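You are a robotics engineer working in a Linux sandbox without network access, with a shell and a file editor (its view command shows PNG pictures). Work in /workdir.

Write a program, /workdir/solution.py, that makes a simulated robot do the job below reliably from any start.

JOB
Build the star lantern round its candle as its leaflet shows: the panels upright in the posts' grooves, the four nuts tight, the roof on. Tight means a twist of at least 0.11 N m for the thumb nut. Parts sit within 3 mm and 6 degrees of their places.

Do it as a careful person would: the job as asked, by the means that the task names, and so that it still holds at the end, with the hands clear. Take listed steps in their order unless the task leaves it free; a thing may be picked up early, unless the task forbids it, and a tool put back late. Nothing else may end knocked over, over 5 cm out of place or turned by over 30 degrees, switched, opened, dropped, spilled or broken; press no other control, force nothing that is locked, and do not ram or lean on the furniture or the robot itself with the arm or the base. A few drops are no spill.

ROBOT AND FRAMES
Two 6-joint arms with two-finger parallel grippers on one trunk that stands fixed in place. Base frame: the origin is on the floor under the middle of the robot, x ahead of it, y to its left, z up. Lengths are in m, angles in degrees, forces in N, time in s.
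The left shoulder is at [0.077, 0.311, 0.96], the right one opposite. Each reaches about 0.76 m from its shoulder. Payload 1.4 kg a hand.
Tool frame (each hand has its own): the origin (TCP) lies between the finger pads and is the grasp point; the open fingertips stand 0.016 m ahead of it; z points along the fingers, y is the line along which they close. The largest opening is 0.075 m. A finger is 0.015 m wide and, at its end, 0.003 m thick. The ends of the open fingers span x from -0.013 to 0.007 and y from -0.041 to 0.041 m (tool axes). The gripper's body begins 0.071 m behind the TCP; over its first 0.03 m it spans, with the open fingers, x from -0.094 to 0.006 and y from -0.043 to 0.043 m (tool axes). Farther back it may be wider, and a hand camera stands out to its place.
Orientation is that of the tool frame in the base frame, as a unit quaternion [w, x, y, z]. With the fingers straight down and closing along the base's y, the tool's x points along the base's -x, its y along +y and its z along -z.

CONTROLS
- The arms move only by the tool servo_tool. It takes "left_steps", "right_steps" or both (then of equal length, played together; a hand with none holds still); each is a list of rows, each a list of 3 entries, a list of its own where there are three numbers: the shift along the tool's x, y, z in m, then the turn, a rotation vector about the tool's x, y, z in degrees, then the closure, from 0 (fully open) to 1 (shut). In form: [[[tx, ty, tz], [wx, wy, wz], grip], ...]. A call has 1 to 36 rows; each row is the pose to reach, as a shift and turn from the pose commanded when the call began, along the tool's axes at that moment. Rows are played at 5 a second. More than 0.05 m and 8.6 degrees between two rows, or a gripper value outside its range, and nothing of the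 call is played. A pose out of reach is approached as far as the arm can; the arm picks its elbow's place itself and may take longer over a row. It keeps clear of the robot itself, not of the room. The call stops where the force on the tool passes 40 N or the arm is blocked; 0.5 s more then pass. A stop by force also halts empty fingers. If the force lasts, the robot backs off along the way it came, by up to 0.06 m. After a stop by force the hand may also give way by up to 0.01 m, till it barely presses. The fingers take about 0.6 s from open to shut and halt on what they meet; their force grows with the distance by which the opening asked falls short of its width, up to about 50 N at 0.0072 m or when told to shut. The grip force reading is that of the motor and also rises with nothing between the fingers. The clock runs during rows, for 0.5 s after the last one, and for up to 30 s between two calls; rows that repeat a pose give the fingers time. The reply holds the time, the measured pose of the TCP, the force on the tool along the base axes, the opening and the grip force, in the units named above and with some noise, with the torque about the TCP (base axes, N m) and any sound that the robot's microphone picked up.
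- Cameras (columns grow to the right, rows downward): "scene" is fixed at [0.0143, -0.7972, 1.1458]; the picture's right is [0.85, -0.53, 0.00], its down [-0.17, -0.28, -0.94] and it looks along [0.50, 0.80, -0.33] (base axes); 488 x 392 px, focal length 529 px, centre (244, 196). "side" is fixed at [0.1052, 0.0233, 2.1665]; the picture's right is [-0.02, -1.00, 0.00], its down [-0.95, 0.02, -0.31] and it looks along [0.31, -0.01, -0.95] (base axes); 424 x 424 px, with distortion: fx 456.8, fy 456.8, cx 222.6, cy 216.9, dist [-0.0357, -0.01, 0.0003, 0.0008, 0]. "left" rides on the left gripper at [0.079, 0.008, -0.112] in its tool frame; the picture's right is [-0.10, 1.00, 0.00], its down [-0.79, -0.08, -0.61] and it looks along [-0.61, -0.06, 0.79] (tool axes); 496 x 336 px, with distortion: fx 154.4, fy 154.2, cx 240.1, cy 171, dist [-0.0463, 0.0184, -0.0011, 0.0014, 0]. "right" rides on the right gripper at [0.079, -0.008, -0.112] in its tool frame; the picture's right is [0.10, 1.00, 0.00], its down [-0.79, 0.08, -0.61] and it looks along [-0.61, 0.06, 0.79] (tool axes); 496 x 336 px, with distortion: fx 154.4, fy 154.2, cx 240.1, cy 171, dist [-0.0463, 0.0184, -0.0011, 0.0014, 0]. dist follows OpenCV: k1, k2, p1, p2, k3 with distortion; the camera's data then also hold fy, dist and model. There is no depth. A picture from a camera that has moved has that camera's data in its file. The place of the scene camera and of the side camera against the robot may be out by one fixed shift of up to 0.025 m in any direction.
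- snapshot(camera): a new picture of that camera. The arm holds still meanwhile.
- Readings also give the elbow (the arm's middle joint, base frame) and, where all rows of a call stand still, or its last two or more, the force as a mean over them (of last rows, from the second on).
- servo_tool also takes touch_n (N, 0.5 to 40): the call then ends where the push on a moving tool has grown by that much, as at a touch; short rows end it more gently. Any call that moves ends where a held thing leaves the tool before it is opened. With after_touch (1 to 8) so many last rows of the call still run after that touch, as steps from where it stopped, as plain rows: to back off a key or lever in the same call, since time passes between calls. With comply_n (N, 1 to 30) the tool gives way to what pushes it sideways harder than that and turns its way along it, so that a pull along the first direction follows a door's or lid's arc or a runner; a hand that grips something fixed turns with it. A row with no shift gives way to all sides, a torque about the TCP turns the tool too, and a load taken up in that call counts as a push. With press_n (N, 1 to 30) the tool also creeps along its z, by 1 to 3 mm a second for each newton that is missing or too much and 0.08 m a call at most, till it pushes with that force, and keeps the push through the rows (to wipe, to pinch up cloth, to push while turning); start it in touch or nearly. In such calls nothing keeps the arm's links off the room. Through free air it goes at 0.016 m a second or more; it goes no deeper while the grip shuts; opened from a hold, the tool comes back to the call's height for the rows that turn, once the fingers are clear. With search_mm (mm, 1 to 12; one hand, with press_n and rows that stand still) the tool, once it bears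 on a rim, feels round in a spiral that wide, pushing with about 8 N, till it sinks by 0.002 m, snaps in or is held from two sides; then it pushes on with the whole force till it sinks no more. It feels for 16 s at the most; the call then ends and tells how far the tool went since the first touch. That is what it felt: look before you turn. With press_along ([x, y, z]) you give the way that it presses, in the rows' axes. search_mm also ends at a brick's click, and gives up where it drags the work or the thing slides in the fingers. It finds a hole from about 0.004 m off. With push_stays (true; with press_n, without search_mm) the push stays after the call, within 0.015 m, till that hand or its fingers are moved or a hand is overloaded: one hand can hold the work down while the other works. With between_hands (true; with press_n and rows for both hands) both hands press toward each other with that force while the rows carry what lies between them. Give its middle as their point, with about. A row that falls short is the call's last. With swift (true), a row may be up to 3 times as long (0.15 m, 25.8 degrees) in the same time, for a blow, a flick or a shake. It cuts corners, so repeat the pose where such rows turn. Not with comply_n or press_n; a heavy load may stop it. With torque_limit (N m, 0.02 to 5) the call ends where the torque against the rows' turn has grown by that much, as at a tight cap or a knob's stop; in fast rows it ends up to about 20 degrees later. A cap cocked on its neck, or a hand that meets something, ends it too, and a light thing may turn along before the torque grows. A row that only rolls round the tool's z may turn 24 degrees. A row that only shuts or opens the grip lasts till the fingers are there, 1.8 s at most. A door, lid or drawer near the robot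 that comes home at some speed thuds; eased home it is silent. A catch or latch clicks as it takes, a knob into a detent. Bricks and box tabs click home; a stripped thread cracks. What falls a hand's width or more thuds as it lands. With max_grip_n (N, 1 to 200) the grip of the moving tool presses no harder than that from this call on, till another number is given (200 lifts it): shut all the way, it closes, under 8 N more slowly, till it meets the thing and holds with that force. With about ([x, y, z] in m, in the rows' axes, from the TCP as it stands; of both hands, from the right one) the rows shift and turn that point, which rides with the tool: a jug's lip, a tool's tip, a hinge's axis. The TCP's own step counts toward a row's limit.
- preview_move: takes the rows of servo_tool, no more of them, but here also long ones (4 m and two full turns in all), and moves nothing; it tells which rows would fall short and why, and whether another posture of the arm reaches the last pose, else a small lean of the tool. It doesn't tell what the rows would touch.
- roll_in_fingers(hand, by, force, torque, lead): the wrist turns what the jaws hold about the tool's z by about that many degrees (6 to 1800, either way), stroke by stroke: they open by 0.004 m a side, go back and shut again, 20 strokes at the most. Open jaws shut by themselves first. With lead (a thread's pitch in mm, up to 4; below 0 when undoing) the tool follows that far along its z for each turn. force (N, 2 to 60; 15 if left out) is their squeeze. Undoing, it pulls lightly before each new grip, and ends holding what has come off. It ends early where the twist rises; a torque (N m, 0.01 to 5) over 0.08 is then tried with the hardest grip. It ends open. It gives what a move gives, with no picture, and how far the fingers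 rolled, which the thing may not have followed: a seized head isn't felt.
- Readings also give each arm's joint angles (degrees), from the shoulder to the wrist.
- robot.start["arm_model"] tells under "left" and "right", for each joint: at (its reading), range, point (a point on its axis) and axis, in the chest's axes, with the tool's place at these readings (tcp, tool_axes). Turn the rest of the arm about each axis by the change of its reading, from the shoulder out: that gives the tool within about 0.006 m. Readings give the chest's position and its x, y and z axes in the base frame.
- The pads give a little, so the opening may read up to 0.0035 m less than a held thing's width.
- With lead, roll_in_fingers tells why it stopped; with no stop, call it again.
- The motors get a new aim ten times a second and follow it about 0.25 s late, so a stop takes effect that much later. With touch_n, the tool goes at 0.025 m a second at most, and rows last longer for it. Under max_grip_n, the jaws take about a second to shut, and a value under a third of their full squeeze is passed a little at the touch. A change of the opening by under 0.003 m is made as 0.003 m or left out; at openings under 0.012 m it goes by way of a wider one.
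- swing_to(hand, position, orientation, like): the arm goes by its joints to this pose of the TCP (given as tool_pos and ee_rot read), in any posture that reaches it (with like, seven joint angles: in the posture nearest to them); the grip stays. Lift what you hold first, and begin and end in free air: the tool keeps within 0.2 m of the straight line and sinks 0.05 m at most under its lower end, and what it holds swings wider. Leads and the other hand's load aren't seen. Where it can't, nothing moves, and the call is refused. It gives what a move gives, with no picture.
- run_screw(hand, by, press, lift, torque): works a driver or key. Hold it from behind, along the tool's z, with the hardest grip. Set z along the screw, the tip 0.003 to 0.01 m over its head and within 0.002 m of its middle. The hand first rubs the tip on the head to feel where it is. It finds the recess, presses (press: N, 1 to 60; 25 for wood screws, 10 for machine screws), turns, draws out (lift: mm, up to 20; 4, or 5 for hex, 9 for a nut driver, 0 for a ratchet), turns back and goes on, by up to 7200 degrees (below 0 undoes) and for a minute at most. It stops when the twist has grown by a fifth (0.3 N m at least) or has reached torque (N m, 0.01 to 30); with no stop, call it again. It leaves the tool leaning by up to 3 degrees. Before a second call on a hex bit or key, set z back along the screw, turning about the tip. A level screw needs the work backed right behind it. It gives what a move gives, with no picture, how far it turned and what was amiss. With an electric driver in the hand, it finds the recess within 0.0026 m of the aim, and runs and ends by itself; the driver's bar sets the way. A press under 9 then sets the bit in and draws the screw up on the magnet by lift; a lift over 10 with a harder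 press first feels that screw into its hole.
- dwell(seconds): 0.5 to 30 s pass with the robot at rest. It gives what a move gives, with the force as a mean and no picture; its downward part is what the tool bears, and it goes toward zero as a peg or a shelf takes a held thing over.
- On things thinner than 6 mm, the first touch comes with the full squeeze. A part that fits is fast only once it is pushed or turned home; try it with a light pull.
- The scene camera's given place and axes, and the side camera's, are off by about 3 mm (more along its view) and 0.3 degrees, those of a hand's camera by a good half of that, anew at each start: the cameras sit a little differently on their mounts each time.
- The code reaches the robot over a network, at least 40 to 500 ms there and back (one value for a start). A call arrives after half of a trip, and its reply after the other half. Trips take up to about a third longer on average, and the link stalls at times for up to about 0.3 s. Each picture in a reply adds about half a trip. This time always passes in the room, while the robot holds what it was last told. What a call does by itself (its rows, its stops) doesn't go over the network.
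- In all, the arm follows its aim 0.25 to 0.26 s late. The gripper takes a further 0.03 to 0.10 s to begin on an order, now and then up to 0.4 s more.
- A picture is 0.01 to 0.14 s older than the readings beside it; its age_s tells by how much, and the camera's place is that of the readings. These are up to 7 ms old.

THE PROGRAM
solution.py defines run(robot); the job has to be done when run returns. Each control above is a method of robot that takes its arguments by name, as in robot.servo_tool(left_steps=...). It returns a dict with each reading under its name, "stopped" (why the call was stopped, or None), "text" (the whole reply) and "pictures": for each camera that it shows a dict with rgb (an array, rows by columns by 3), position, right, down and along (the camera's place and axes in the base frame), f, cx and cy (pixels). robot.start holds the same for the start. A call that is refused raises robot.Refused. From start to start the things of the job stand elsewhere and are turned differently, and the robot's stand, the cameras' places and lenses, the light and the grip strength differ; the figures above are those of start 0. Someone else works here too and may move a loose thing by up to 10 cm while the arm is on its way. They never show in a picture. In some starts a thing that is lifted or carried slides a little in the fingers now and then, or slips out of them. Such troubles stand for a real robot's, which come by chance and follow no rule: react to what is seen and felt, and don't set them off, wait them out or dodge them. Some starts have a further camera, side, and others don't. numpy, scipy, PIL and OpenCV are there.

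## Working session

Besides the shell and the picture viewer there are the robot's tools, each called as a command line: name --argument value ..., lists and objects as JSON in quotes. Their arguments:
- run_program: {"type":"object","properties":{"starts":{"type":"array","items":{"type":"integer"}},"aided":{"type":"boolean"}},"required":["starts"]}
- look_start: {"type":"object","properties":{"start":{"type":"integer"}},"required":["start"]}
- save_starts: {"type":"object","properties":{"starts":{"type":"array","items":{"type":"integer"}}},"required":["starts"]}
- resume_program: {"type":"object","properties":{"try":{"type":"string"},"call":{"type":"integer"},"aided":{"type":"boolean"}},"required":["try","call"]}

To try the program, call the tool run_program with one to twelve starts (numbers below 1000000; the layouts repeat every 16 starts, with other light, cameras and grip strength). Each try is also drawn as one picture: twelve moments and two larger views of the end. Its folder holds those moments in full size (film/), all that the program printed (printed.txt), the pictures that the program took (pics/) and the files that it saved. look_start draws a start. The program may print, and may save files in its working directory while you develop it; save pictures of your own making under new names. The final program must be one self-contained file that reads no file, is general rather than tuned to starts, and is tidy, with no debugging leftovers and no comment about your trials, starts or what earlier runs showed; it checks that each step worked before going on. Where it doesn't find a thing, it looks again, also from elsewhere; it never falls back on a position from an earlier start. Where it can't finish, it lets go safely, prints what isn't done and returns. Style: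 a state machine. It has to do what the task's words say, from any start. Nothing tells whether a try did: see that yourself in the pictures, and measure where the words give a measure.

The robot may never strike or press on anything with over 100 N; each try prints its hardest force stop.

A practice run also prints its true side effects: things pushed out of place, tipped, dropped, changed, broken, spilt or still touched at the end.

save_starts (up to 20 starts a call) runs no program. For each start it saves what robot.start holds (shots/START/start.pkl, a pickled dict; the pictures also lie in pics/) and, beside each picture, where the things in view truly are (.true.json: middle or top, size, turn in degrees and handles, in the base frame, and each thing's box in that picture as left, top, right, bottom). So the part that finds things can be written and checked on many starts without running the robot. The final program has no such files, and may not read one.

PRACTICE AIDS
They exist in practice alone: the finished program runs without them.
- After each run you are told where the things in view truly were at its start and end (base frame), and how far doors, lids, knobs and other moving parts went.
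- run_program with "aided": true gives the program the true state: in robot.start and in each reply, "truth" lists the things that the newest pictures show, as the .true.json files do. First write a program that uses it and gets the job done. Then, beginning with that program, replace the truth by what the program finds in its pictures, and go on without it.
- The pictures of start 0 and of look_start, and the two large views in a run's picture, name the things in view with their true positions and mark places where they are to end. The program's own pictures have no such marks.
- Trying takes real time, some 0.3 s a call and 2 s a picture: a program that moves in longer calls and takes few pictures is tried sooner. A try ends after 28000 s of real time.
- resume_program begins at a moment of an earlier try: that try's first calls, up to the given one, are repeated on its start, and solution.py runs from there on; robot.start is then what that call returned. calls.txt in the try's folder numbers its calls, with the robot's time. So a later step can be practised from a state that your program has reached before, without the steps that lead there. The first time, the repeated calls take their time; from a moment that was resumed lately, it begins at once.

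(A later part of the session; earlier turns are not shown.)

```bash
cd /workdir; cat src/f_*.py src/g_*.py src/i_*.py
```

```text
# ---------------------------------------------------------------- finding things

CELL = 4 * MM


def grid(low, high):
    return np.stack(np.meshgrid(*(np.arange(a, b, CELL) for a, b in zip(low, high)), [0.0], indexing="ij"), -1)[:, :, 0]


def tone_map(views, masks, points, tone):
    """The chance of a tone at a grid of points, as a mean over the views that see each; and their weight."""
    total, weights = 0, 1e-3
    for view, mask in zip(views, masks):
        uv, good = view.project(points)
        weight = good * pixels(mask, uv) * np.minimum(0.25 / np.linalg.norm(points - view.eye, axis=2), 1) ** 2
        total, weights = total + weight * view.chance(tone, uv), weights + weight
    return (total / weights).astype(np.float32), weights


def find_mat(views):
    """A first, rough pose of the mat: the place where a rectangle of its size covers the most teal."""
    low, high, best = (-0.1, -0.9), (1.1, 0.9), (0, None)
    masks = [view.open_part(view.screens, MAT_Z) * (1 - view.chances[GREY] / np.float32(255)) for view in views]
    for yaw in np.arange(-20, 21, 2.5) * DEG:
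        T = pose((0, 0, MAT_Z), rot_z(yaw))
        teal, weights = tone_map(views, masks, apply(T, grid(low, high)), TEAL)
        vote = ((teal - 0.3) * (weights > 0.01)).astype(np.float32)
        score = cv2.boxFilter(vote, -1, tuple(int(2 * half * MM / CELL) | 1 for half in MAT_HALF[::-1]))
        cell = np.unravel_index(score.argmax(), score.shape)
        if score.max() > max(best[0], 0.1):
            best = score.max(), T @ pose([*(low + CELL * np.array(cell)), 0])
    return best[1]


def rest_table():
    """Per kind the ways it can rest: its turn, the period of its yaw, and the yaw steps worth trying."""
    up, side, over = np.eye(3), rot_x(np.pi / 2), rot_x(np.pi)
    table = {"base": [(up, 90, 9)], "frame": [(up, 90, 9)],
             "panel": [(up, 180, 18), (side, 360, 24)],
             "roof": [(up, 90, 6), (rot_x(124.7 * DEG), 360, 18)],
             "post": [(up, 360, 24), (side, 360, 24), (side @ rot_z(np.pi / 2), 360, 24),
                      (side @ rot_z(np.pi), 360, 24)],
             "candle": [(up, 0, 1), (side, 360, 18)],
             "cup": [(up, 0, 1), (over, 0, 1), (side, 360, 12)],
             "nut": [(up, 0, 1), (side, 360, 12), (over, 0, 1)]}
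    return {kind: [(R, [rot_z(period * DEG * k / steps) @ R for k in range(steps)]) for R, period, steps in rests]
            for kind, rests in table.items()}


RESTS = rest_table()
MAIN_TONE = {"base": BROWN, "frame": BROWN, "panel": BLUE, "roof": RED, "post": WOOD, "candle": WAX,
             "cup": BRASS, "nut": BRASS}
STANDING = {"panel": [(np.array(slot) * MM, rot_z(np.pi / 2)) for slot in RACK_SLOTS],
            "frame": [(np.array(FRAME_STAND) * MM, np.eye(3))]}
FLAT, LOOSE, ANYHOW = spread(3, 8, 0.05, 0.05), spread(3, 8, 0.3, 4), spread(3, 8, 3, 8)


def probes(shape, tone, R):
    """Points within and just beside a shape that is turned by R, from the ground under its middle."""
    skin = shape.skin[shape.skin[:, 6] == tone, :3]
    inside = (skin[::len(skin) // 40] - shape.centre) @ R.T * 0.85
    ring = inside + 9 * MM * np.c_[np.resize(circle(1, n=7), (len(inside), 2)), np.zeros(len(inside))]
    ring = np.vstack([ring, inside + (unit(inside * [1, 1, 0]) * 0.15 * shape.radius + 0.8 * (ring - inside))])
    ring = ring[~shape.blocks(shape.centre + 10 * R[2], ring @ R + shape.centre - 0.1 * R[2], 3 * MM)]
    foot = UP * ((shape.tips - shape.centre) @ R[2]).min()
    return inside - foot, ring - foot


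class Finder:
    """Looks for parts in a set of views. All its poses are in the mat's frame."""

    def __init__(self, world, views):
        self.world, self.views, self.mat = world, views, world.mat.T

    def nearest(self, point, count):
        point = apply(self.mat, point)
        seeing = [view for view in self.views if view.project(point)[1]
                  and in_sight(view.eye, point[None], view.screens)[0]]
        return sorted(seeing, key=lambda view: norm(view.eye - point))[:count]

    def guesses(self, kind, low, high):
        """Places where a part's tone fills its shape and no more, best first, with the turns that may fit."""
        for place, R in STANDING.get(kind, ()):
            if (low < place).all() and (place < high).all():
                yield place, [R]
        shape, tone = SHAPES[kind], MAIN_TONE[kind]
        levels = np.arange(-4, 2 * shape.radius / MM, 7) * MM
        masks = [self.mask(view, tone) for view in self.views]
        floor = grid(low, high)
        if kind not in ("base", "frame"):
            floor[..., 2] = self.world.ground(floor)
        pad, (nx, ny) = int(shape.radius / CELL) + 5, floor.shape[:2]
        volume = np.array([np.pad(tone_map(self.views, masks, apply(self.mat, floor + UP * level), tone)[0], pad)
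                           for level in levels])
        turns, scores = [], []
        for rest, yaws in RESTS[kind]:
            inside, beside = probes(shape, tone, rest)
            for R in yaws:
                means = []
                for points in (inside, beside):
                    cells = np.round((points @ (R @ rest.T).T)[:, :2] / CELL).astype(int) + pad
                    layers = np.abs(points[:, 2:] - levels).argmin(1)
                    means.append(sum(volume[k, i:i + nx, j:j + ny] for (i, j), k in zip(cells, layers)) / len(points))
                turns.append(R)
                scores.append(cv2.dilate(means[0] - 0.7 * means[1], None))
        best = cv2.GaussianBlur(np.max(scores, axis=0), (0, 0), 1)
        for _ in range(6):
            i, j = np.unravel_index(best.argmax(), best.shape)
            if best[i, j] < 0.2:
                return
            here = np.array([score[i, j] for score in scores])
            yield low + CELL * np.array([i, j]), [R for R, score in zip(turns, here) if score > 0.85 * here.max() - 0.04]
            cv2.circle(best, (int(j), int(i)), max(int(0.4 * shape.radius / CELL), 4), 0, -1)

    def mask(self, view, tone):
        """Where a view may show something new. Wood can be told only against the mat."""
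        known = [(thing.shape, thing.T, 1.5 * MM) for thing in self.world.parts()
                 if tone == BROWN or MAIN_TONE[thing.kind] != BROWN]
        mask = view.open_part(view.screens + known, self.mat[2, 3])
        if tone == WOOD:
            mask *= 1 - view.open_part([(SHAPES["mat"], self.mat, -2 * MM)], self.mat[2, 3] - 0.01)
        return mask

    def refine(self, shape, T, deviations, views, reaches):
        return inv(self.mat) @ refine(views, shape, self.mat @ T, self.world.screens(), deviations, reaches)

    def merit(self, shape, T, views):
        """The merits of a pose; one that is not upright has to show more."""
        total, *shares = merit(views, shape, self.mat @ T, self.world.screens())
        return total - (0.08 * abs(total) + 2) * (int(T[2, 2] < 0.99) + int(T[2, 2] < -0.5)), *shares

    def settle(self, kind, middle, turns):
        """The best pose of a part near a point: its merits, the pose, and how free it is to shift and lean."""
        shape, dropped = SHAPES[kind], self.world.dropped
        views = self.nearest(np.r_[middle, 0.01 + self.world.ground(np.r_[middle, 0][None])], 6)
        flat, tried, found = LOOSE if kind == "panel" else FLAT, [], []
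        for R in turns:
            T = self.refine(shape, dropped(kind, R, middle), FLAT, views[:3], (8, 3.5))
            T = dropped(kind, T[:3, :3], apply(T, shape.centre))
            tried.append((self.merit(shape, T, views[:3])[0], T))
        for _, T in sorted(tried, key=lambda entry: -entry[0])[:4]:
            T = self.refine(shape, T, flat, views, (3, 2, 1.5))
            found.append((self.merit(shape, T, views), T, flat))
        (best, rim, _), T, _ = max(found, key=lambda entry: entry[0][0])
        middle, ring = apply(T, shape.centre), np.c_[circle(1), np.zeros(16)]
        under = self.world.ground(middle + 1.2 * shape.radius * ring)
        starts = [T] if rim < 0.45 else []
        if np.ptp(under) > 0 and kind != "base" and (rim < 0.45 or kind not in ("panel", "frame")):
            slope = unit(np.cross(UP, (under.mean() - under) @ ring))
            starts = [T] + [dropped(kind, rot_exp(slope * lean * DEG) @ R, middle)
                            for lean in (14, 30) for R in (T[:3, :3], rot_z(yaw_of(T)))]
        for start in starts:
            T = self.refine(shape, start, ANYHOW, views, (5, 3, 2, 1.5, 1.5))
            total, *shares = self.merit(shape, T, views)
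            found.append(((total - 0.06 * abs(best) - 2, *shares), T, ANYHOW))
        return max(found, key=lambda entry: entry[0][0])

    def find(self, things, low, high, needed):
        """Puts missing things of one kind where the views show them, within a window on the table."""
        world, kind, shape, things = self.world, things[0].kind, things[0].shape, list(things)
        for middle, turns in self.guesses(kind, np.array(low), np.array(high)):
            if any(norm(apply(inv(self.mat), other.middle)[:2] - middle) < 0.013 for other in world.parts()):
                continue
            (_, edges, tones), T, doubt = self.settle(kind, middle, turns)
            free = all(gap_between(shape, self.mat @ T, other.shape, other.T, 0) > -3 * MM for other in world.parts())
            if edges > 0.15 and edges + tones > needed and free:
                world.put(things.pop(0), self.mat @ T, doubt / 2)
            if not things:
                return


# ---------------------------------------------------------------- free space

class Trouble(Exception):
    """A step that did not go as planned."""


class Space:
    """What one arm has to keep clear of, as the world stands."""

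    def __init__(self, world, arm, skip=(), alone=False, more=()):
        self.arm, mat = arm, world.mat.T
        self.load = [(thing.shape, inv(arm.tool()) @ thing.T) for thing in world.parts() if thing.rides(arm)]
        self.solids = [(thing.shape, thing.T, 0) for thing in world.parts()
                       if not thing.rides(arm) and thing not in skip]
        self.solids += [(shape, mat, 0) for shape in (world.mat.shape, STANDS, TABLE_TOP, *world.veils)]
        self.solids += [(*body, 0) for body in more]
        self.solids += [(ROOM, mat, 0.012), (PLATFORM, np.eye(4), 0.02)]
        if not alone:
            self.solids += [(shape, T, 0.02) for shape, T in world.other(arm).bodies()]
        self.backs = np.array([inv(T) for _, T, _ in self.solids])
        self.boxes = np.array([[shape.low - grow, shape.high + grow] for shape, _, grow in self.solids])

    def gaps(self, bodies, enough):
        """The clearances, where less than enough, between posed shapes and the solids."""
        found = []
        for body, B in bodies:
            centres = self.backs[:, :3] @ B @ np.r_[body.centre, 1]
            apart = np.linalg.norm(centres - np.clip(centres, self.boxes[:, 0], self.boxes[:, 1]), axis=1)
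            for k in np.nonzero(apart < body.radius + enough)[0]:
                shape, T, grow = self.solids[k]
                found.append(gap_between(shape, T, body, B, enough + grow) - grow)
        return np.array(found + [enough])

    def gap(self, q, enough):
        """The clearance of the arm, with what it holds, at the readings q."""
        bodies = self.arm.bodies(q)
        return self.gaps(bodies + [(shape, bodies[0][1] @ T) for shape, T in self.load], enough).min()

    def branches(self, root, tree):
        """Ways on from a posture: straight up or back, by the shoulder, up to parking height, then by chance."""
        T, rng = self.arm.tool(root[0][0]), np.random.default_rng(0)
        moves = self.arm.solve(np.array([shifted(T, d) for d in (0.04 * UP, -0.05 * T[:3, 2], 0.09 * UP)]))
        lifts = [np.clip(root[0][0] + high * np.array([0, -1, 0, 0.4, 0, 0]) * DEG, *LIMITS.T) for high in (7, 14, 24)]
        for q in sorted((q for q in [*moves, *lifts] if not np.isnan(q[0])), key=lambda q: swept(q, root[0][0])):
            yield root, q
        for way, gap in tree[::-1]:
            yield (way, gap), np.r_[way[-1][0], PARKED[1:4], way[-1][4:]]
        for _ in range(60):
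            way, gap = tree[rng.integers(len(tree))]
            yield (way, gap), self.arm.solve(shifted(self.arm.tool(way[-1]), rng.normal((-0.015, 0, 0.025), 0.035)))

    def free(self, a, b, first, last):
        """Whether the way from a to b keeps a clearance that starts at first and ends at last."""
        length = swept(a, b)
        u = np.linspace(0, 1, int(length / 0.012) + 2)
        grown = 0.15 * np.maximum(length * u - 0.02, 0)
        needs = np.minimum(np.minimum(first + grown, last + grown[::-1]), MARGIN)
        return all(self.gap(a + u[k] * (b - a), MARGIN) >= needs[k] for k in np.argsort(np.arange(len(u)) * 0.618 % 1))

    def route(self, start, end):
        """The corners of a free way between two postures, or None. Ways grow from both ends till they meet."""
        trees = [[([q], self.gap(q, MARGIN) - 1.5 * MM)] for q in (start, end)]
        (_, first), (_, last) = trees[0][0], trees[1][0]
        if last < -4 * MM:
            return None
        if self.free(start, end, first, last):
            return [end]
        for growths in zip(*(self.branches(tree[0], tree) for tree in trees)):
            for side, ((way, before), q) in enumerate(growths):
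                gap = -1 if np.isnan(q[0]) else self.gap(q, MARGIN) - 1.5 * MM
                if gap < min(before, 0.01) or not self.free(way[-1], q, before, gap):
                    continue
                trees[side].append((way + [q], gap))
                for other, there in trees[1 - side][:7] + trees[1 - side][7:][-4:]:
                    if self.free(q, other[-1], gap, there):
                        return (way + [q] + other[::-1])[::1 - 2 * side][1:]
        return None


MARGIN = 0.018
PARKED = np.array([0, -10, 95, 70, 0, 0]) * DEG


def swept(a, b):
    """About how far the hand's parts go between two postures."""
    return norm((b - a) * [0.45, 0.45, 0.4, 0.28, 0.2, 0.11])


def strain(q):
    """A cost for postures near a joint's limit, or far from plain."""
    room = np.minimum(q - LIMITS[:, 0], LIMITS[:, 1] - q) / DEG
    return (np.maximum(1 - room / [10, 10, 22, 10, 25, 12], 0) ** 2).sum(-1) * 3 + (q[..., 4] / 0.8) ** 2


def viewpoints(world, arm, points, before=(), busy=(), distance=0.17):
    """Postures that show the points from near by, and from another side than before; best first.

    The posed shapes in busy are where the other arm is going to be.
    """
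    middle, space = np.mean(points, axis=0), Space(world, arm)
    heading = np.arctan2(*(middle - arm.shoulder[:3, 3])[1::-1])
    turns = np.array([rot_z(heading) @ rot_y(np.pi - tilt * DEG) @ rot_x(side * DEG) @ rot_z(roll * DEG)
                      for tilt in (0, 18, 36, 54, 72) for side in (-25, 0, 25) for roll in (-90, -45, 0, 45, 90)])
    sights = unit([(-0.3, 0, 1), (-0.55, -0.6, 1), (-0.55, 0.6, 1), (-0.2, -0.35, 1), (-0.2, 0.35, 1),
                   (0.1, -0.7, 1), (0.1, 0.7, 1), (0.15, 0, 1)])
    ranges = distance * np.array([1, 1.15, 1.35, 1.6, 1.9, 2.3])
    R, sight, far = (np.array(column) for column in zip(*itertools.product(turns, sights, ranges)))
    rays, poses = np.einsum("nij,nj->ni", R, sight), np.tile(np.eye(4), (len(R), 1, 1))
    poses[:, :3, :3], poses[:, :3, 3] = R, middle - rays * far[:, None] - R @ arm.eye()[:3, 3]
    qs, poses = np.vstack([arm.solve(poses), arm.q]), np.vstack([poses, [arm.tool()]])
    eyes = poses @ arm.eye()
    seen = np.einsum("npi,nij->npj", points - eyes[:, None, :3, 3], eyes[:, :3, :3])
    framed = (np.abs(seen[..., :2]) < seen[..., 2:] * [1.4, 0.98]).all((1, 2))
    rays = middle - eyes[:, :3, 3]
    costs = 3 * np.linalg.norm(rays, axis=1) / distance + 3 * (unit(rays)[:, 2] + 0.65) ** 2
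    costs += strain(qs) + 0.35 * np.linalg.norm(qs - arm.q, axis=1) + np.where(framed, 0, np.nan)
    costs[-1] -= 0.7
    for eye in before:
        costs += 4 * (unit(rays) @ unit(middle - eye)) ** 4
    order = np.argsort(costs)[:np.isfinite(costs).sum()]
    hand = np.vstack([arm.bodies()[0][0].tips[::7], CAMERA.tips[::3]])
    hands = np.einsum("nij,pj->npi", poses[order, :3, :3], hand) + poses[order, None, :3, 3]
    free = np.ones(len(order), bool)
    for shape, T, grow in space.solids + [(*body, 0.013) for body in busy]:
        local = apply(inv(T), hands)
        near = free[:, None] & ((local > shape.low - grow - 0.022) & (local < shape.high + grow + 0.022)).all(2)
        near[near] = shape.distance(local[near]) < grow + 0.022
        free &= ~near.any(1)
    screens = [(shape, T, grow) for shape, T, grow in world.screens()
               if shape.distance(apply(inv(T), points)).min() > 2 * MM + grow]
    screens += [(shape, T, 3 * MM) for shape, T in (busy[:4] or world.other(arm).bodies())]
    for k in order[free][:500]:
        bodies = arm.bodies(qs[k])
        if (in_sight(eyes[k, :3, 3], points, screens + [(*bodies[0], 2 * MM)]).mean() > 0.6
                and space.gap(qs[k], 0.025) > 0.02
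                and all(gap_between(*body, *other, 0.035) >= 0.035 for body in bodies for other in busy)):
            yield qs[k]


# ---------------------------------------------------------------- moving and looking

# A fading shake of the joints frees them of their friction, so that they come to rest on their aim.
SHAKE = np.array([0.5, 0.6, -0.6, 0.5, 0.3, 0.45]) * DEG
FADE = np.r_[np.linspace(1.4, 0.3, 14), 0]
FULL, GENTLE, UPRIGHT, STILL = np.array([[1] * 6, [0.55, 0.8, 0.8, 0.8, 0.7, 0.8], [0, 0.8, 0.8, 0.8, 0, 0], [0] * 6])
LASTING = np.array([0, 1, 1, 1, 1, 1])


class Stopped(Trouble):
    """The robot ended a motion before its last row."""


class Rig:
    """The robot's controls, in terms of true poses. It keeps the world up to date."""

    def __init__(self, robot, world):
        self.robot, self.world = robot, world

    def note(self, reply):
        for arm in self.world.arms:
            arm.read(reply)
        return reply

    def play(self, arm, qs, **options):
        """Commands the postures one by one, allowing for the droop under a load."""
        for first in range(0, len(qs), 36):
            aims = [link_frames(arm.shoulder, q + arm.droop)[-1] for q in qs[first:first + 36]]
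            steps = [inv(arm.aim) @ T for T in aims]
            rows = [[D[:3, 3].tolist(), (rot_log(D[:3, :3]) / DEG).tolist(), arm.closure] for D in steps]
            reply = self.note(self.robot.servo_tool(**{arm.name + "_steps": rows}, **options))
            arm.aim = aims[-1]
            if reply["stopped"] or any("reach" in key for key in reply):
                arm.aim, arm.adrift = read_pose(reply, arm.name), True
                raise Stopped(reply["stopped"] or f"the {arm.name} arm fell short")
            if arm.width and not arm.holds:
                raise Trouble(f"the {arm.name} hand is empty")

    def steady(self, arm):
        """After a stop, the pose that the arm is told to keep is not known exactly. This sets it anew."""
        if arm.adrift:
            x, y, z, w = Rotation.from_matrix(arm.aim[:3, :3]).as_quat()
            with contextlib.suppress(self.robot.Refused):
                reply = self.robot.swing_to(hand=arm.name, position=arm.aim[:3, 3].tolist(),
                                            orientation=[w, x, y, z], like=list(arm.joints))
                arm.adrift = bool(self.note(reply)["stopped"])

    @staticmethod
    def commanded(arm):
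        return joint_angles(arm.shoulder, arm.aim) - arm.droop

    def aimed(self, arm):
        """The true pose that the tool is told to take."""
        return arm.tool(self.commanded(arm) + arm.errors[PLAY] * LASTING)

    @staticmethod
    def posture(arm, T):
        q = joint_angles(nudged(arm.shoulder, arm.errors[SHOULDER]), T, arm.errors[LINKS])
        if np.isnan(q).any():
            raise Trouble("out of reach")
        return q - arm.bends(q) - arm.errors[PLAY] * LASTING

    @staticmethod
    def glide(arm, a, b):
        """Postures from one to another that start and end softly."""
        poses = [link_frames(arm.shoulder, q)[-1] for q in np.linspace(a, b, 9)]
        steps = np.array([offset(A, B) for A, B in zip(poses, poses[1:])])
        longest = max(np.linalg.norm(steps[:, :3], axis=1).max() / 0.045, np.linalg.norm(steps[:, 3:], axis=1).max() / 0.14)
        u = np.linspace(0, 1, int(12 * longest * (1.3 if arm.width else 1)) + 3)[1:, None]
        return list(a + u * u * (3 - 2 * u) * (b - a))

    def travel(self, arm, q):
        """Takes a free way to a posture, and tells whether there was one."""
        self.steady(arm)
        if swept(q, self.commanded(arm)) < MM:
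            return True
        way = Space(self.world, arm).route(arm.q, q)
        if way is not None:
            self.world.moved(arm)
            self.play(arm, [row for a, b in zip([self.commanded(arm)] + way, way) for row in self.glide(arm, a, b) + [b]])
        return way is not None

    def line(self, arm, T, shake=STILL, step=5 * MM, fade=True, **options):
        """Goes straight to a pose, shaking the joints by the given shares on the way and at its end."""
        now = self.aimed(arm)
        d = offset(now, T)
        count = int(max(norm(d[:3]), 0.1 * norm(d[3:])) / step) + 1
        qs = [self.posture(arm, nudged(now, d * k / count)) for k in range(1, count + 1)]
        sizes = np.r_[np.ones(max(count - 4, 0)), FADE] if fade and shake.any() else np.r_[np.ones(count), 0]
        qs += qs[-1:] * (len(sizes) - count)
        self.world.moved(arm, np.exp(-swept(qs[-1], arm.q) / 0.15) * np.r_[0.95 * (shake is UPRIGHT), [0.97] * 5])
        self.play(arm, qs + np.outer(sizes * (-1) ** np.arange(len(sizes)), shake * SHAKE), **options)

    def stir(self, arm, T, radius, rows=26):
        """Comes down to a pose in small circles and twists, so that a part finds its way into an opening."""
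        now, k = self.aimed(arm), np.arange(1, rows + 1)[:, None]
        size = np.minimum(np.minimum(k / 3, (rows - k) / 6), 1)
        circles = size * radius * np.c_[np.cos(k * 0.9), np.sin(k * 0.9), np.zeros((rows, 3)), 22 * np.sin(k * 0.62)]
        way = np.minimum(k / (rows - 6), 1) * offset(now, T)
        qs = [self.posture(arm, nudged(now, d)) for d in way + circles]
        self.world.moved(arm, 0.97 * LASTING)
        self.play(arm, qs + 0.8 * size * (-1) ** k * GENTLE * SHAKE)

    def turn(self, arm, path, start, end, step, **options):
        """Follows a path of poses, given by an angle, with a soft start and end."""
        u = np.linspace(0, 1, int(1.5 * abs(end - start) / step) + 3)[1:]
        qs = [self.posture(arm, path(angle)) for angle in start + u * u * (3 - 2 * u) * (end - start)]
        sizes = np.r_[np.ones(len(qs) - 1), 0.7, 0.45, 0.25, 0]
        self.world.moved(arm)
        self.play(arm, qs + qs[-1:] * 3 + np.outer(sizes * (-1) ** np.arange(len(sizes)), GENTLE * SHAKE),
                  swift=True, **options)

    def weigh(self, arm, trust):
        """Takes a share of what the joints fall short after a shake in free air as their droop."""
        droop = arm.droop + trust * (self.commanded(arm) - arm.q) * [0, 1, 1, 1, 1, 0]
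        arm.droop = np.clip(droop, -1.3 * DEG, 1.3 * DEG)

    def fingers(self, arm, opening):
        arm.closure, arm.width = 1 - opening / 0.075, 0.0
        self.play(arm, [self.commanded(arm)])

    def grip(self, arm, force):
        arm.closure, arm.width = 1.0, 0.0
        self.play(arm, [self.commanded(arm)] * 2, max_grip_n=force)
        arm.width = max(arm.opening, 0.1 * MM)

    def snap(self, arm):
        return self.world.view(self.robot.snapshot(camera=arm.name)["pictures"][arm.name], arm)

    def look(self, *arms):
        views = [self.snap(arm) for arm in arms]
        self.world.observe(views)
        return views
```

```bash
cd /workdir; cat src/h_*.py
```

```text
# ---------------------------------------------------------------- grasps and places

def hold(point, turns, width, ahead, cost=0, slants=(0,), tilts=range(-180, 180, 6)):
    """Ways to pinch a point of a part, in mm and degrees.

    The closing line turns about the part's axis, the fingers tilt about that line and may meet
    the part at a slant. The point lies so far ahead of the TCP.
    """
    rows = []
    for turn, tilt, slant in itertools.product(turns, tilts, slants):
        held = pose(np.array(point) * MM, rot_z(turn * DEG) @ rot_y((180 - tilt) * DEG))
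        back = pose((MM, 0, -ahead * MM))
        rows.append((held @ pose(R=rot_x(slant * DEG)) @ back, held @ back, width * MM,
                     cost + min((tilt / 30) ** 2, 3) + (slant / 5) ** 2, ahead * MM))
    return rows


class Grasps:
    """All ways to hold one kind of part: the tool's poses in the part's frame, the widths and the costs."""

    def __init__(self, *holds):
        self.taken, self.held, self.width, self.cost, self.ahead = map(np.array, zip(*sum(holds, [])))


ROUND, SQUARE = range(0, 360, 10), range(0, 360, 90)
GRASPS = {
    "base": Grasps(*(hold((x, y, 99), range(0, 360, 20), 4, 3, tilts=range(-60, 61, 10)) for x, y in rect(ROD, ROD))),
    "cup": Grasps(hold((0, 0, 13), ROUND, 39.6, 11), hold((0, 0, 8), ROUND, 39.6, 11, 1)),
    "candle": Grasps(hold((0, 0, 32), ROUND, 34, 7), hold((0, 0, 22), ROUND, 34, 7, 1)),
    "post": Grasps(hold((0, 0, 73), SQUARE, 19.8, 5), hold((0, 0, 73), SQUARE, 19.8, 10, 1),
                   hold((0, 0, 73), SQUARE, 19.8, 13, 2)),
    "panel": Grasps(hold((0, 0, 72), (0, 180), 4, 8, slants=range(-6, 7, 3)), hold((0, 0, 73), (90, 270), 72, 12, 3),
                    hold((0, 0, 70), (90, 270), 72, 19, 8, tilts=(-54, -45, -36, 36, 45, 54))),
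    "frame": Grasps(*(hold(rot_z(turn * DEG) @ [x, 42.15, 4], (turn, turn + 180), 35.7, 8, abs(x) / 8)
                      for turn in SQUARE for x in (-10, 0, 10))),
    "nut": Grasps(hold((0, 0, 7), ROUND, 16.6, 11), hold((0, 0, 8), ROUND, 16.6, 13, 1),
                  hold((0, 0, 10), ROUND, 16.6, 13.5, 3), hold((0, 0, 10), ROUND, 16.6, 13.5, slants=(-20, 20), tilts=(0,))),
    "roof": Grasps(hold((0, 0, 38), ROUND, 16, 11))}

# Per kind: its foot over the base's foot when seated, how far it slides in, and the height it comes down from.
FRAME_FLOOR = SOCKET_FLOOR + POST_HEIGHT
SEATING = {kind: np.array(heights) * MM for kind, heights in {
    "cup": (RECESS_FLOOR, PLATE - RECESS_FLOOR, 108), "candle": (RECESS_FLOOR + CUP_FLOOR, 16 - CUP_FLOOR, 106),
    "post": (SOCKET_FLOOR, ROD_TOP - SOCKET_FLOOR, 110), "panel": (PLATE, FRAME_FLOOR - PLATE, 108),
    "frame": (FRAME_FLOOR, ROD_TOP - FRAME_FLOOR, 27), "nut": (ROD_TOP - 2, 2, 12),
    "roof": (FRAME_FLOOR + FRAME_HEIGHT - 7, 7, 30)}.items()}
# How far a part that could not be stood up all the way may lean when let go, and still settle on its foot.
LEANS = {"cup": 35, "candle": 15, "nut": 25, "roof": 25}
BACK, SPARES = 0.045, (6 * MM, 3.5 * MM)


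class Goal:
    """A pose for a part: on the mat, or in one of the base's numbered seats."""

    def __init__(self, carrier, local, cost=0.0, seat=None):
        self.carrier, self.local, self.cost, self.seat = carrier, local, cost, seat

    @property
    def T(self):
        return self.carrier.T @ self.local


class Grooves(Goal):
    """A panel's seat, which lies as the two posts stand."""

    def __init__(self, base, one, other, turn):
        super().__init__(base, pose(-UP * (FRAME_FLOOR - PLATE) * MM, rot_z(turn * DEG)), seat=one.seat)
        self.one, self.other = one, other

    @property
    def T(self):
        a, b = apply(self.one.T, np.array([7, 0, POST_HEIGHT]) * MM), apply(self.other.T, np.array([0, 7, POST_HEIGHT]) * MM)
        across = unit(np.cross(UP, b - a))
        return pose((a + b) / 2, np.c_[np.cross(across, UP), across, UP]) @ self.local


def seats(world, kind):
    """The free seats for a kind, each with every turn that fits."""
    taken = [thing.seat for thing in world.parts(kind)]
    at, count, turns = {"post": ((-ROD, -ROD), 4, [0]), "nut": ((-ROD, -ROD), 4, ROUND),
                        "panel": ((0, -ROD), 4, (0, 180)), "frame": ((0, 0), 1, SQUARE),
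                        "roof": ((0, 0), 1, SQUARE)}.get(kind, ((0, 0), 1, range(0, 360, 5)))
    foot = np.r_[np.array(at) * MM, SEATING[kind][0]]
    if kind in ("candle", "roof"):
        under = [thing for thing in world.parts("cup" if kind == "candle" else "frame") if thing.seat == 0]
        return [Goal(thing, pose(foot - UP * SEATING[thing.kind][0], rot_z(turn * DEG)), seat=0)
                for thing in under for turn in turns]
    if kind == "panel":
        posts = {post.seat: post for post in world.parts("post")}
        return [Grooves(world.base, posts[k], posts[(k + 1) % 4], turn) for k in range(4) if k not in taken for turn in turns]
    return [Goal(world.base, pose(R=rot_z(k * np.pi / 2)) @ pose(foot, rot_z(turn * DEG)), seat=k)
            for k in range(count) if k not in taken for turn in turns]


def spot_grid(step):
    x, y = np.meshgrid(*(np.arange(-half, half + 1, step) * MM for half in MAT_HALF))
    return np.c_[x.ravel(), y.ravel(), np.zeros(x.size)]


def spans(world, spots):
    """How far points on the mat are from the left and from the right arm's upright axis."""
    return [np.linalg.norm((apply(world.mat.T, spots) - arm.shoulder[:3, 3])[:, :2], axis=1) for arm in world.arms]


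def outline_on_mat(world, thing):
    return apply(inv(world.mat.T) @ thing.T, thing.shape.wire[::3])[:, :2]


def work_spot(world):
    """A better place for the base, if there is one, and the small parts that lie in the way there."""
    others = [(thing, outline_on_mat(world, thing)) for thing in world.parts() if not thing.rides(world.base)]

    def rate(spots, R):
        left, right = spans(world, spots)
        cost = ((left - 0.375) / np.where(left > 0.375, 0.028, 0.05)) ** 2 + (np.maximum(right - 0.47, 0) / 0.045) ** 2
        rods = np.c_[rect(ROD, ROD), np.zeros(4)] * MM @ R.T
        farthest = np.max([np.min(spans(world, spots + rod), axis=0) for rod in rods], axis=0)
        cost += (np.maximum(farthest - 0.443, 0) / 0.006) ** 2
        cost[(np.abs(spots[:, :2]) + 0.06 * np.abs(R[0]).sum() > np.array(MAT_HALF) * MM + 3 * MM).any(1)] = np.inf
        fair, blocked = np.nonzero(cost < 20)[0], []
        cost[cost >= 20] = np.inf
        for thing, points in others + [(None, STANDS.wire[::3, :2])]:
            gap = np.ones(len(spots))
            gap[fair] = np.abs((points - spots[fair, None, :2]) @ R[:2, :2]).max(2).min(1) - 0.06
            if thing and thing.kind in ("cup", "candle", "nut", "roof"):
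                cost += np.where(gap < 0.025, 2, np.maximum(1 - gap / 0.05, 0) * 2)
                blocked.append((thing, gap < 0.025))
            else:
                cost += np.where(gap < 0.015, 100, np.maximum(1 - gap / 0.07, 0) ** 2 * 8)
        k = cost.argmin()
        return Goal(world.mat, pose(spots[k], R), cost[k]), [thing for thing, near in blocked if near[k]]

    here = rate(world.base.local[None, :3, 3], world.base.local[:3, :3])[0]
    best = min((rate(spot_grid(6), rot_z(yaw * DEG)) for yaw in range(-45, 45, 15)), key=lambda entry: entry[0].cost)
    return best if best[0].cost + 2.5 < here.cost else (None, [])


def rests(world, thing, rest, site):
    """Free places on the mat, near the left arm, to put a part down at. The base is to stand at site.

    A part that lies is easiest to stand up when it lies across the arm's way.
    """
    spots, shape = spot_grid(15), thing.shape
    size = np.linalg.norm(((shape.tips - shape.centre) @ rest.T)[:, :2], axis=1).max()
    points = [outline_on_mat(world, other) for other in world.parts() if other is not thing]
    points = np.vstack(points + [STANDS.wire[:, :2], apply(site, SHAPES["base"].skin[:, :3])[:, :2]])
    room = np.linalg.norm(points - spots[:, None, :2], axis=2).min(1) - size
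    cost = (np.maximum(spans(world, spots)[0] - 0.4, 0) / 0.05) ** 2 + np.maximum(1 - room / 0.06, 0) ** 2 * 6
    cost += 3 * np.linalg.norm(spots - apply(thing.local, shape.centre), axis=1)
    cost[(room < 0.018) | (np.abs(spots[:, :2]) + size + 6 * MM > np.array(MAT_HALF) * MM).any(1)] = np.inf
    goals = []
    while len(goals) < 14 * 24 and np.isfinite(cost.min()):
        k = cost.argmin()
        T = world.dropped(thing.kind, rest, spots[k])
        outward = unit(spots[k] - apply(inv(world.mat.T), world.arms[0].shoulder[:3, 3]) * [1, 1, 0])
        for turn in range(0, 360, 15):
            local = pose(spots[k], rot_z(turn * DEG)) @ shifted(T, -spots[k])
            goals.append(Goal(world.mat, local, cost[k] + 8 * (local[:3, 2] @ outward) ** 2))
        cost[np.linalg.norm(spots - spots[k], axis=1) < 0.04] = np.inf
    return goals


class Move:
    """A plan to take a part and put it at a goal.

    The part is lifted by lift and comes down from rise. It slides into its seat from the height entry,
    and is let go at the height stop.
    """

    def __init__(self, world, arm, thing, k, goal):
        self.world, self.arm, self.thing, self.goal = world, arm, thing, goal
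        grasps = GRASPS[thing.kind]
        self.taken, self.held, self.width = grasps.taken[k], grasps.held[k], grasps.width[k]
        self.pinch = np.array([-MM, 0, grasps.ahead[k]])
        self.source = Goal(world.mat, inv(world.mat.T) @ thing.T)
        self.racked = thing.kind == "panel" and thing.T[2, 2] > 0.9
        self.lift = 0.018 if self.racked else 0.012
        on_base = apply(inv(world.base.T) @ thing.T, thing.shape.tips)
        if thing is not world.base and (np.abs(on_base[:, :2]).max(1) < 0.062).any():
            self.lift = max(self.lift, (ROD_TOP + 8) * MM - on_base[:, 2].min())
        self.entry, self.rise = (0, 0.015) if goal.seat is None else SEATING[thing.kind][1:]
        self.stop, self.opening, self.parting, self.retreat = 0.0, None, None, None
        self.begun, self.eyes, self.strokes, self.strokes_down = False, [arm], 0, 0

    def turn_back(self):
        """From now on the goal is the place that the part came from."""
        self.goal, self.parting, self.stop = self.source, self.opening, 0.0
        self.entry, self.rise = 13 * MM * self.racked, self.lift + 5 * MM
        self.retreat = -BACK * (self.goal.T @ self.held)[:3, 2]

    def opened(self, spare):
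        return float(np.clip(self.width + 2 * spare, 0.014, 0.075))

    def crowding(self, space, poses, opening, load=False):
        """A cost for the nearness of things along the tool's way; infinite where it would touch."""
        cost = 0
        for q in self.arm.solve(np.array(poses)):
            if np.isnan(q[0]):
                return np.inf
            bodies = self.arm.bodies(q, opening)
            gaps = space.gaps([(self.thing.shape, bodies[0][1] @ inv(self.held))] if load else bodies, 0.007)
            if gaps.min() < (-1 if load else 0.9) * MM:
                return np.inf
            cost += (np.maximum(1 - gaps / 0.007, 0) ** 2).sum()
        return 3 * cost / len(poses)

    def rate_taking(self, space, without):
        """Chooses the opening. The second space lacks the part itself."""
        T = self.thing.T @ self.taken
        way = [shifted(T, -T[:3, 2] * back) for back in np.linspace(0, BACK, 4)]
        cost, self.opening = min((self.crowding(space, way, self.opened(spare)) + k, self.opened(spare))
                                 for k, spare in enumerate(SPARES))
        return cost if np.isinf(cost) else cost + self.crowding(without, [shifted(T, UP * self.lift)], self.width)

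    def rate_placing(self, without):
        """Chooses where and how to let go, and how to leave."""
        kind, seated = self.thing.kind, self.goal.seat is not None
        self.parting = self.opened(3 * MM)
        if kind == "panel" and seated and self.width > 0.05:
            fingertips = apply(self.held, corners((-5 * MM, 0, 0.016), (7 * MM, 0, 0.016)))
            self.stop = (ROD_TOP + 3 - PLATE) * MM - fingertips[:, 2].min()
        T = shifted(self.goal.T @ self.held, UP * self.stop)
        way = [shifted(T, UP * high) for high in np.linspace(0, self.rise - self.stop, int(self.rise / 0.016) + 2)]
        cost = self.crowding(without, way, self.width)
        if not seated and np.isfinite(cost):
            cost += self.crowding(without, way[-1:], self.width, load=True)
        if np.isinf(cost):
            return cost
        placed = Space(self.world, self.arm, [self.thing], alone=True, more=[(self.thing.shape, self.goal.T)])
        far = 0.1 if kind in ("cup", "candle") and seated else 0.04
        ways = [-T[:3, 2] * far, UP * far]
        costs = [self.crowding(placed, [shifted(T, d * part) for part in np.linspace(0, 1, 6)], self.parting) for d in ways]
        self.retreat = ways[int(np.argmin(costs))]
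        return cost + min(costs)


TURNING_STRAIN = 1.2


def turning_cost(arm, poses, least):
    """For each of the tool's poses, a cost for how little of a half turn about its axis is in reach."""
    turns = np.array([pose(R=rot_z(turn * DEG)) for turn in range(20, 201, 30)])
    reached = np.cumprod(strain(arm.solve(poses[..., None, :, :] @ turns)) < TURNING_STRAIN, -1).sum(-1)
    return np.where(reached < least, np.nan, len(turns) - reached)


def plan_move(world, thing, goals):
    """The cheapest Move by which either arm takes a part to one of the goals, or None."""
    grasps, options = GRASPS[thing.kind], []
    ends, extras = np.array([goal.T for goal in goals]), np.array([goal.cost for goal in goals])
    sample = Move(world, None, thing, 0, goals[0])
    screwing = thing.kind == "nut" and goals[0].seat is not None

    def effort(arm, poses, high):
        raised, backed = poses.copy(), poses.copy()
        raised[..., 2, 3] += high
        backed[..., :3, 3] -= BACK * poses[..., :3, 2]
        cost = strain(arm.solve(np.array([poses, raised, backed]))).max(0)
        return np.where(poses[..., 2, 2] < -0.2, cost + 1.5 * (1 + poses[..., 2, 2]), np.nan)

    for arm in world.arms:
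        first = grasps.cost + effort(arm, thing.T @ grasps.taken, sample.lift)
        if screwing:
            first[(grasps.taken[:, 2, 2] > -0.999) | (grasps.cost > 2)] = np.nan
        for R in thing.shunned:
            first += 3 * (np.einsum("nij,ij->n", thing.T[:3, :3] @ grasps.taken[:, :3, :3], R) > 2.85)
        for k in np.argsort(first)[:min(np.isfinite(first).sum(), 400)]:
            places = ends @ grasps.held[k]
            total = first[k] + effort(arm, places, sample.rise) + extras
            if screwing:
                total += turning_cost(arm, places, 5 if thing.plans < 4 else 2)
            options += [(total[j], arm, k, j) for j in np.nonzero(np.isfinite(total))[0]]
    spaces = {arm: (Space(world, arm, alone=True), Space(world, arm, [thing], alone=True)) for arm in world.arms}
    least, best, takings, placings = np.inf, None, {}, {}
    for cost, arm, k, j in sorted(options, key=lambda option: option[0]):
        if cost + 1 > least or len(takings) + len(placings) > (300 if best else 2500):
            break
        if (arm, k) not in takings:
            move = Move(world, arm, thing, k, goals[j])
            takings[arm, k] = move.rate_taking(*spaces[arm]), move.opening
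        if np.isinf(takings[arm, k][0]):
            continue
        place = arm, (ends[j] @ grasps.held[k] / MM).round().astype(int).tobytes(), grasps.width[k]
        if place not in placings:
            placings[place] = Move(world, arm, thing, k, goals[j]).rate_placing(spaces[arm][1])
        if cost + takings[arm, k][0] + placings[place] < least:
            least, best = cost + takings[arm, k][0] + placings[place], Move(world, arm, thing, k, goals[j])
            best.opening = takings[arm, k][1]
    if best:
        best.rate_placing(spaces[best.arm][1])
    return best


def plan_press(world, thing, point, depth):
    """An arm, and its tool's pose, whose shut fingers touch a point of a part and can push it down; or None."""
    options = []
    for arm, tilt, roll in itertools.product(world.arms, (0, 12, 24), range(-90, 91, 30)):
        heading = np.arctan2(*(point - arm.shoulder[:3, 3])[1::-1])
        T = tool_pose(point, heading, tilt * DEG, roll * DEG) @ pose((-MM, 0, -0.016))
        qs = arm.solve(np.array([shifted(T, UP * high) for high in (-depth, 0, 0.03)]))
        if not np.isnan(qs).any():
            options.append((strain(qs).max() + tilt / 10, arm, T, qs))
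    for _, arm, T, qs in sorted(options, key=lambda option: option[0]):
        space = Space(world, arm, [thing], alone=True)
        if all(space.gaps(arm.bodies(q, 0), 3 * MM).min() > 2 * MM for q in qs):
            return arm, T
    return None
```

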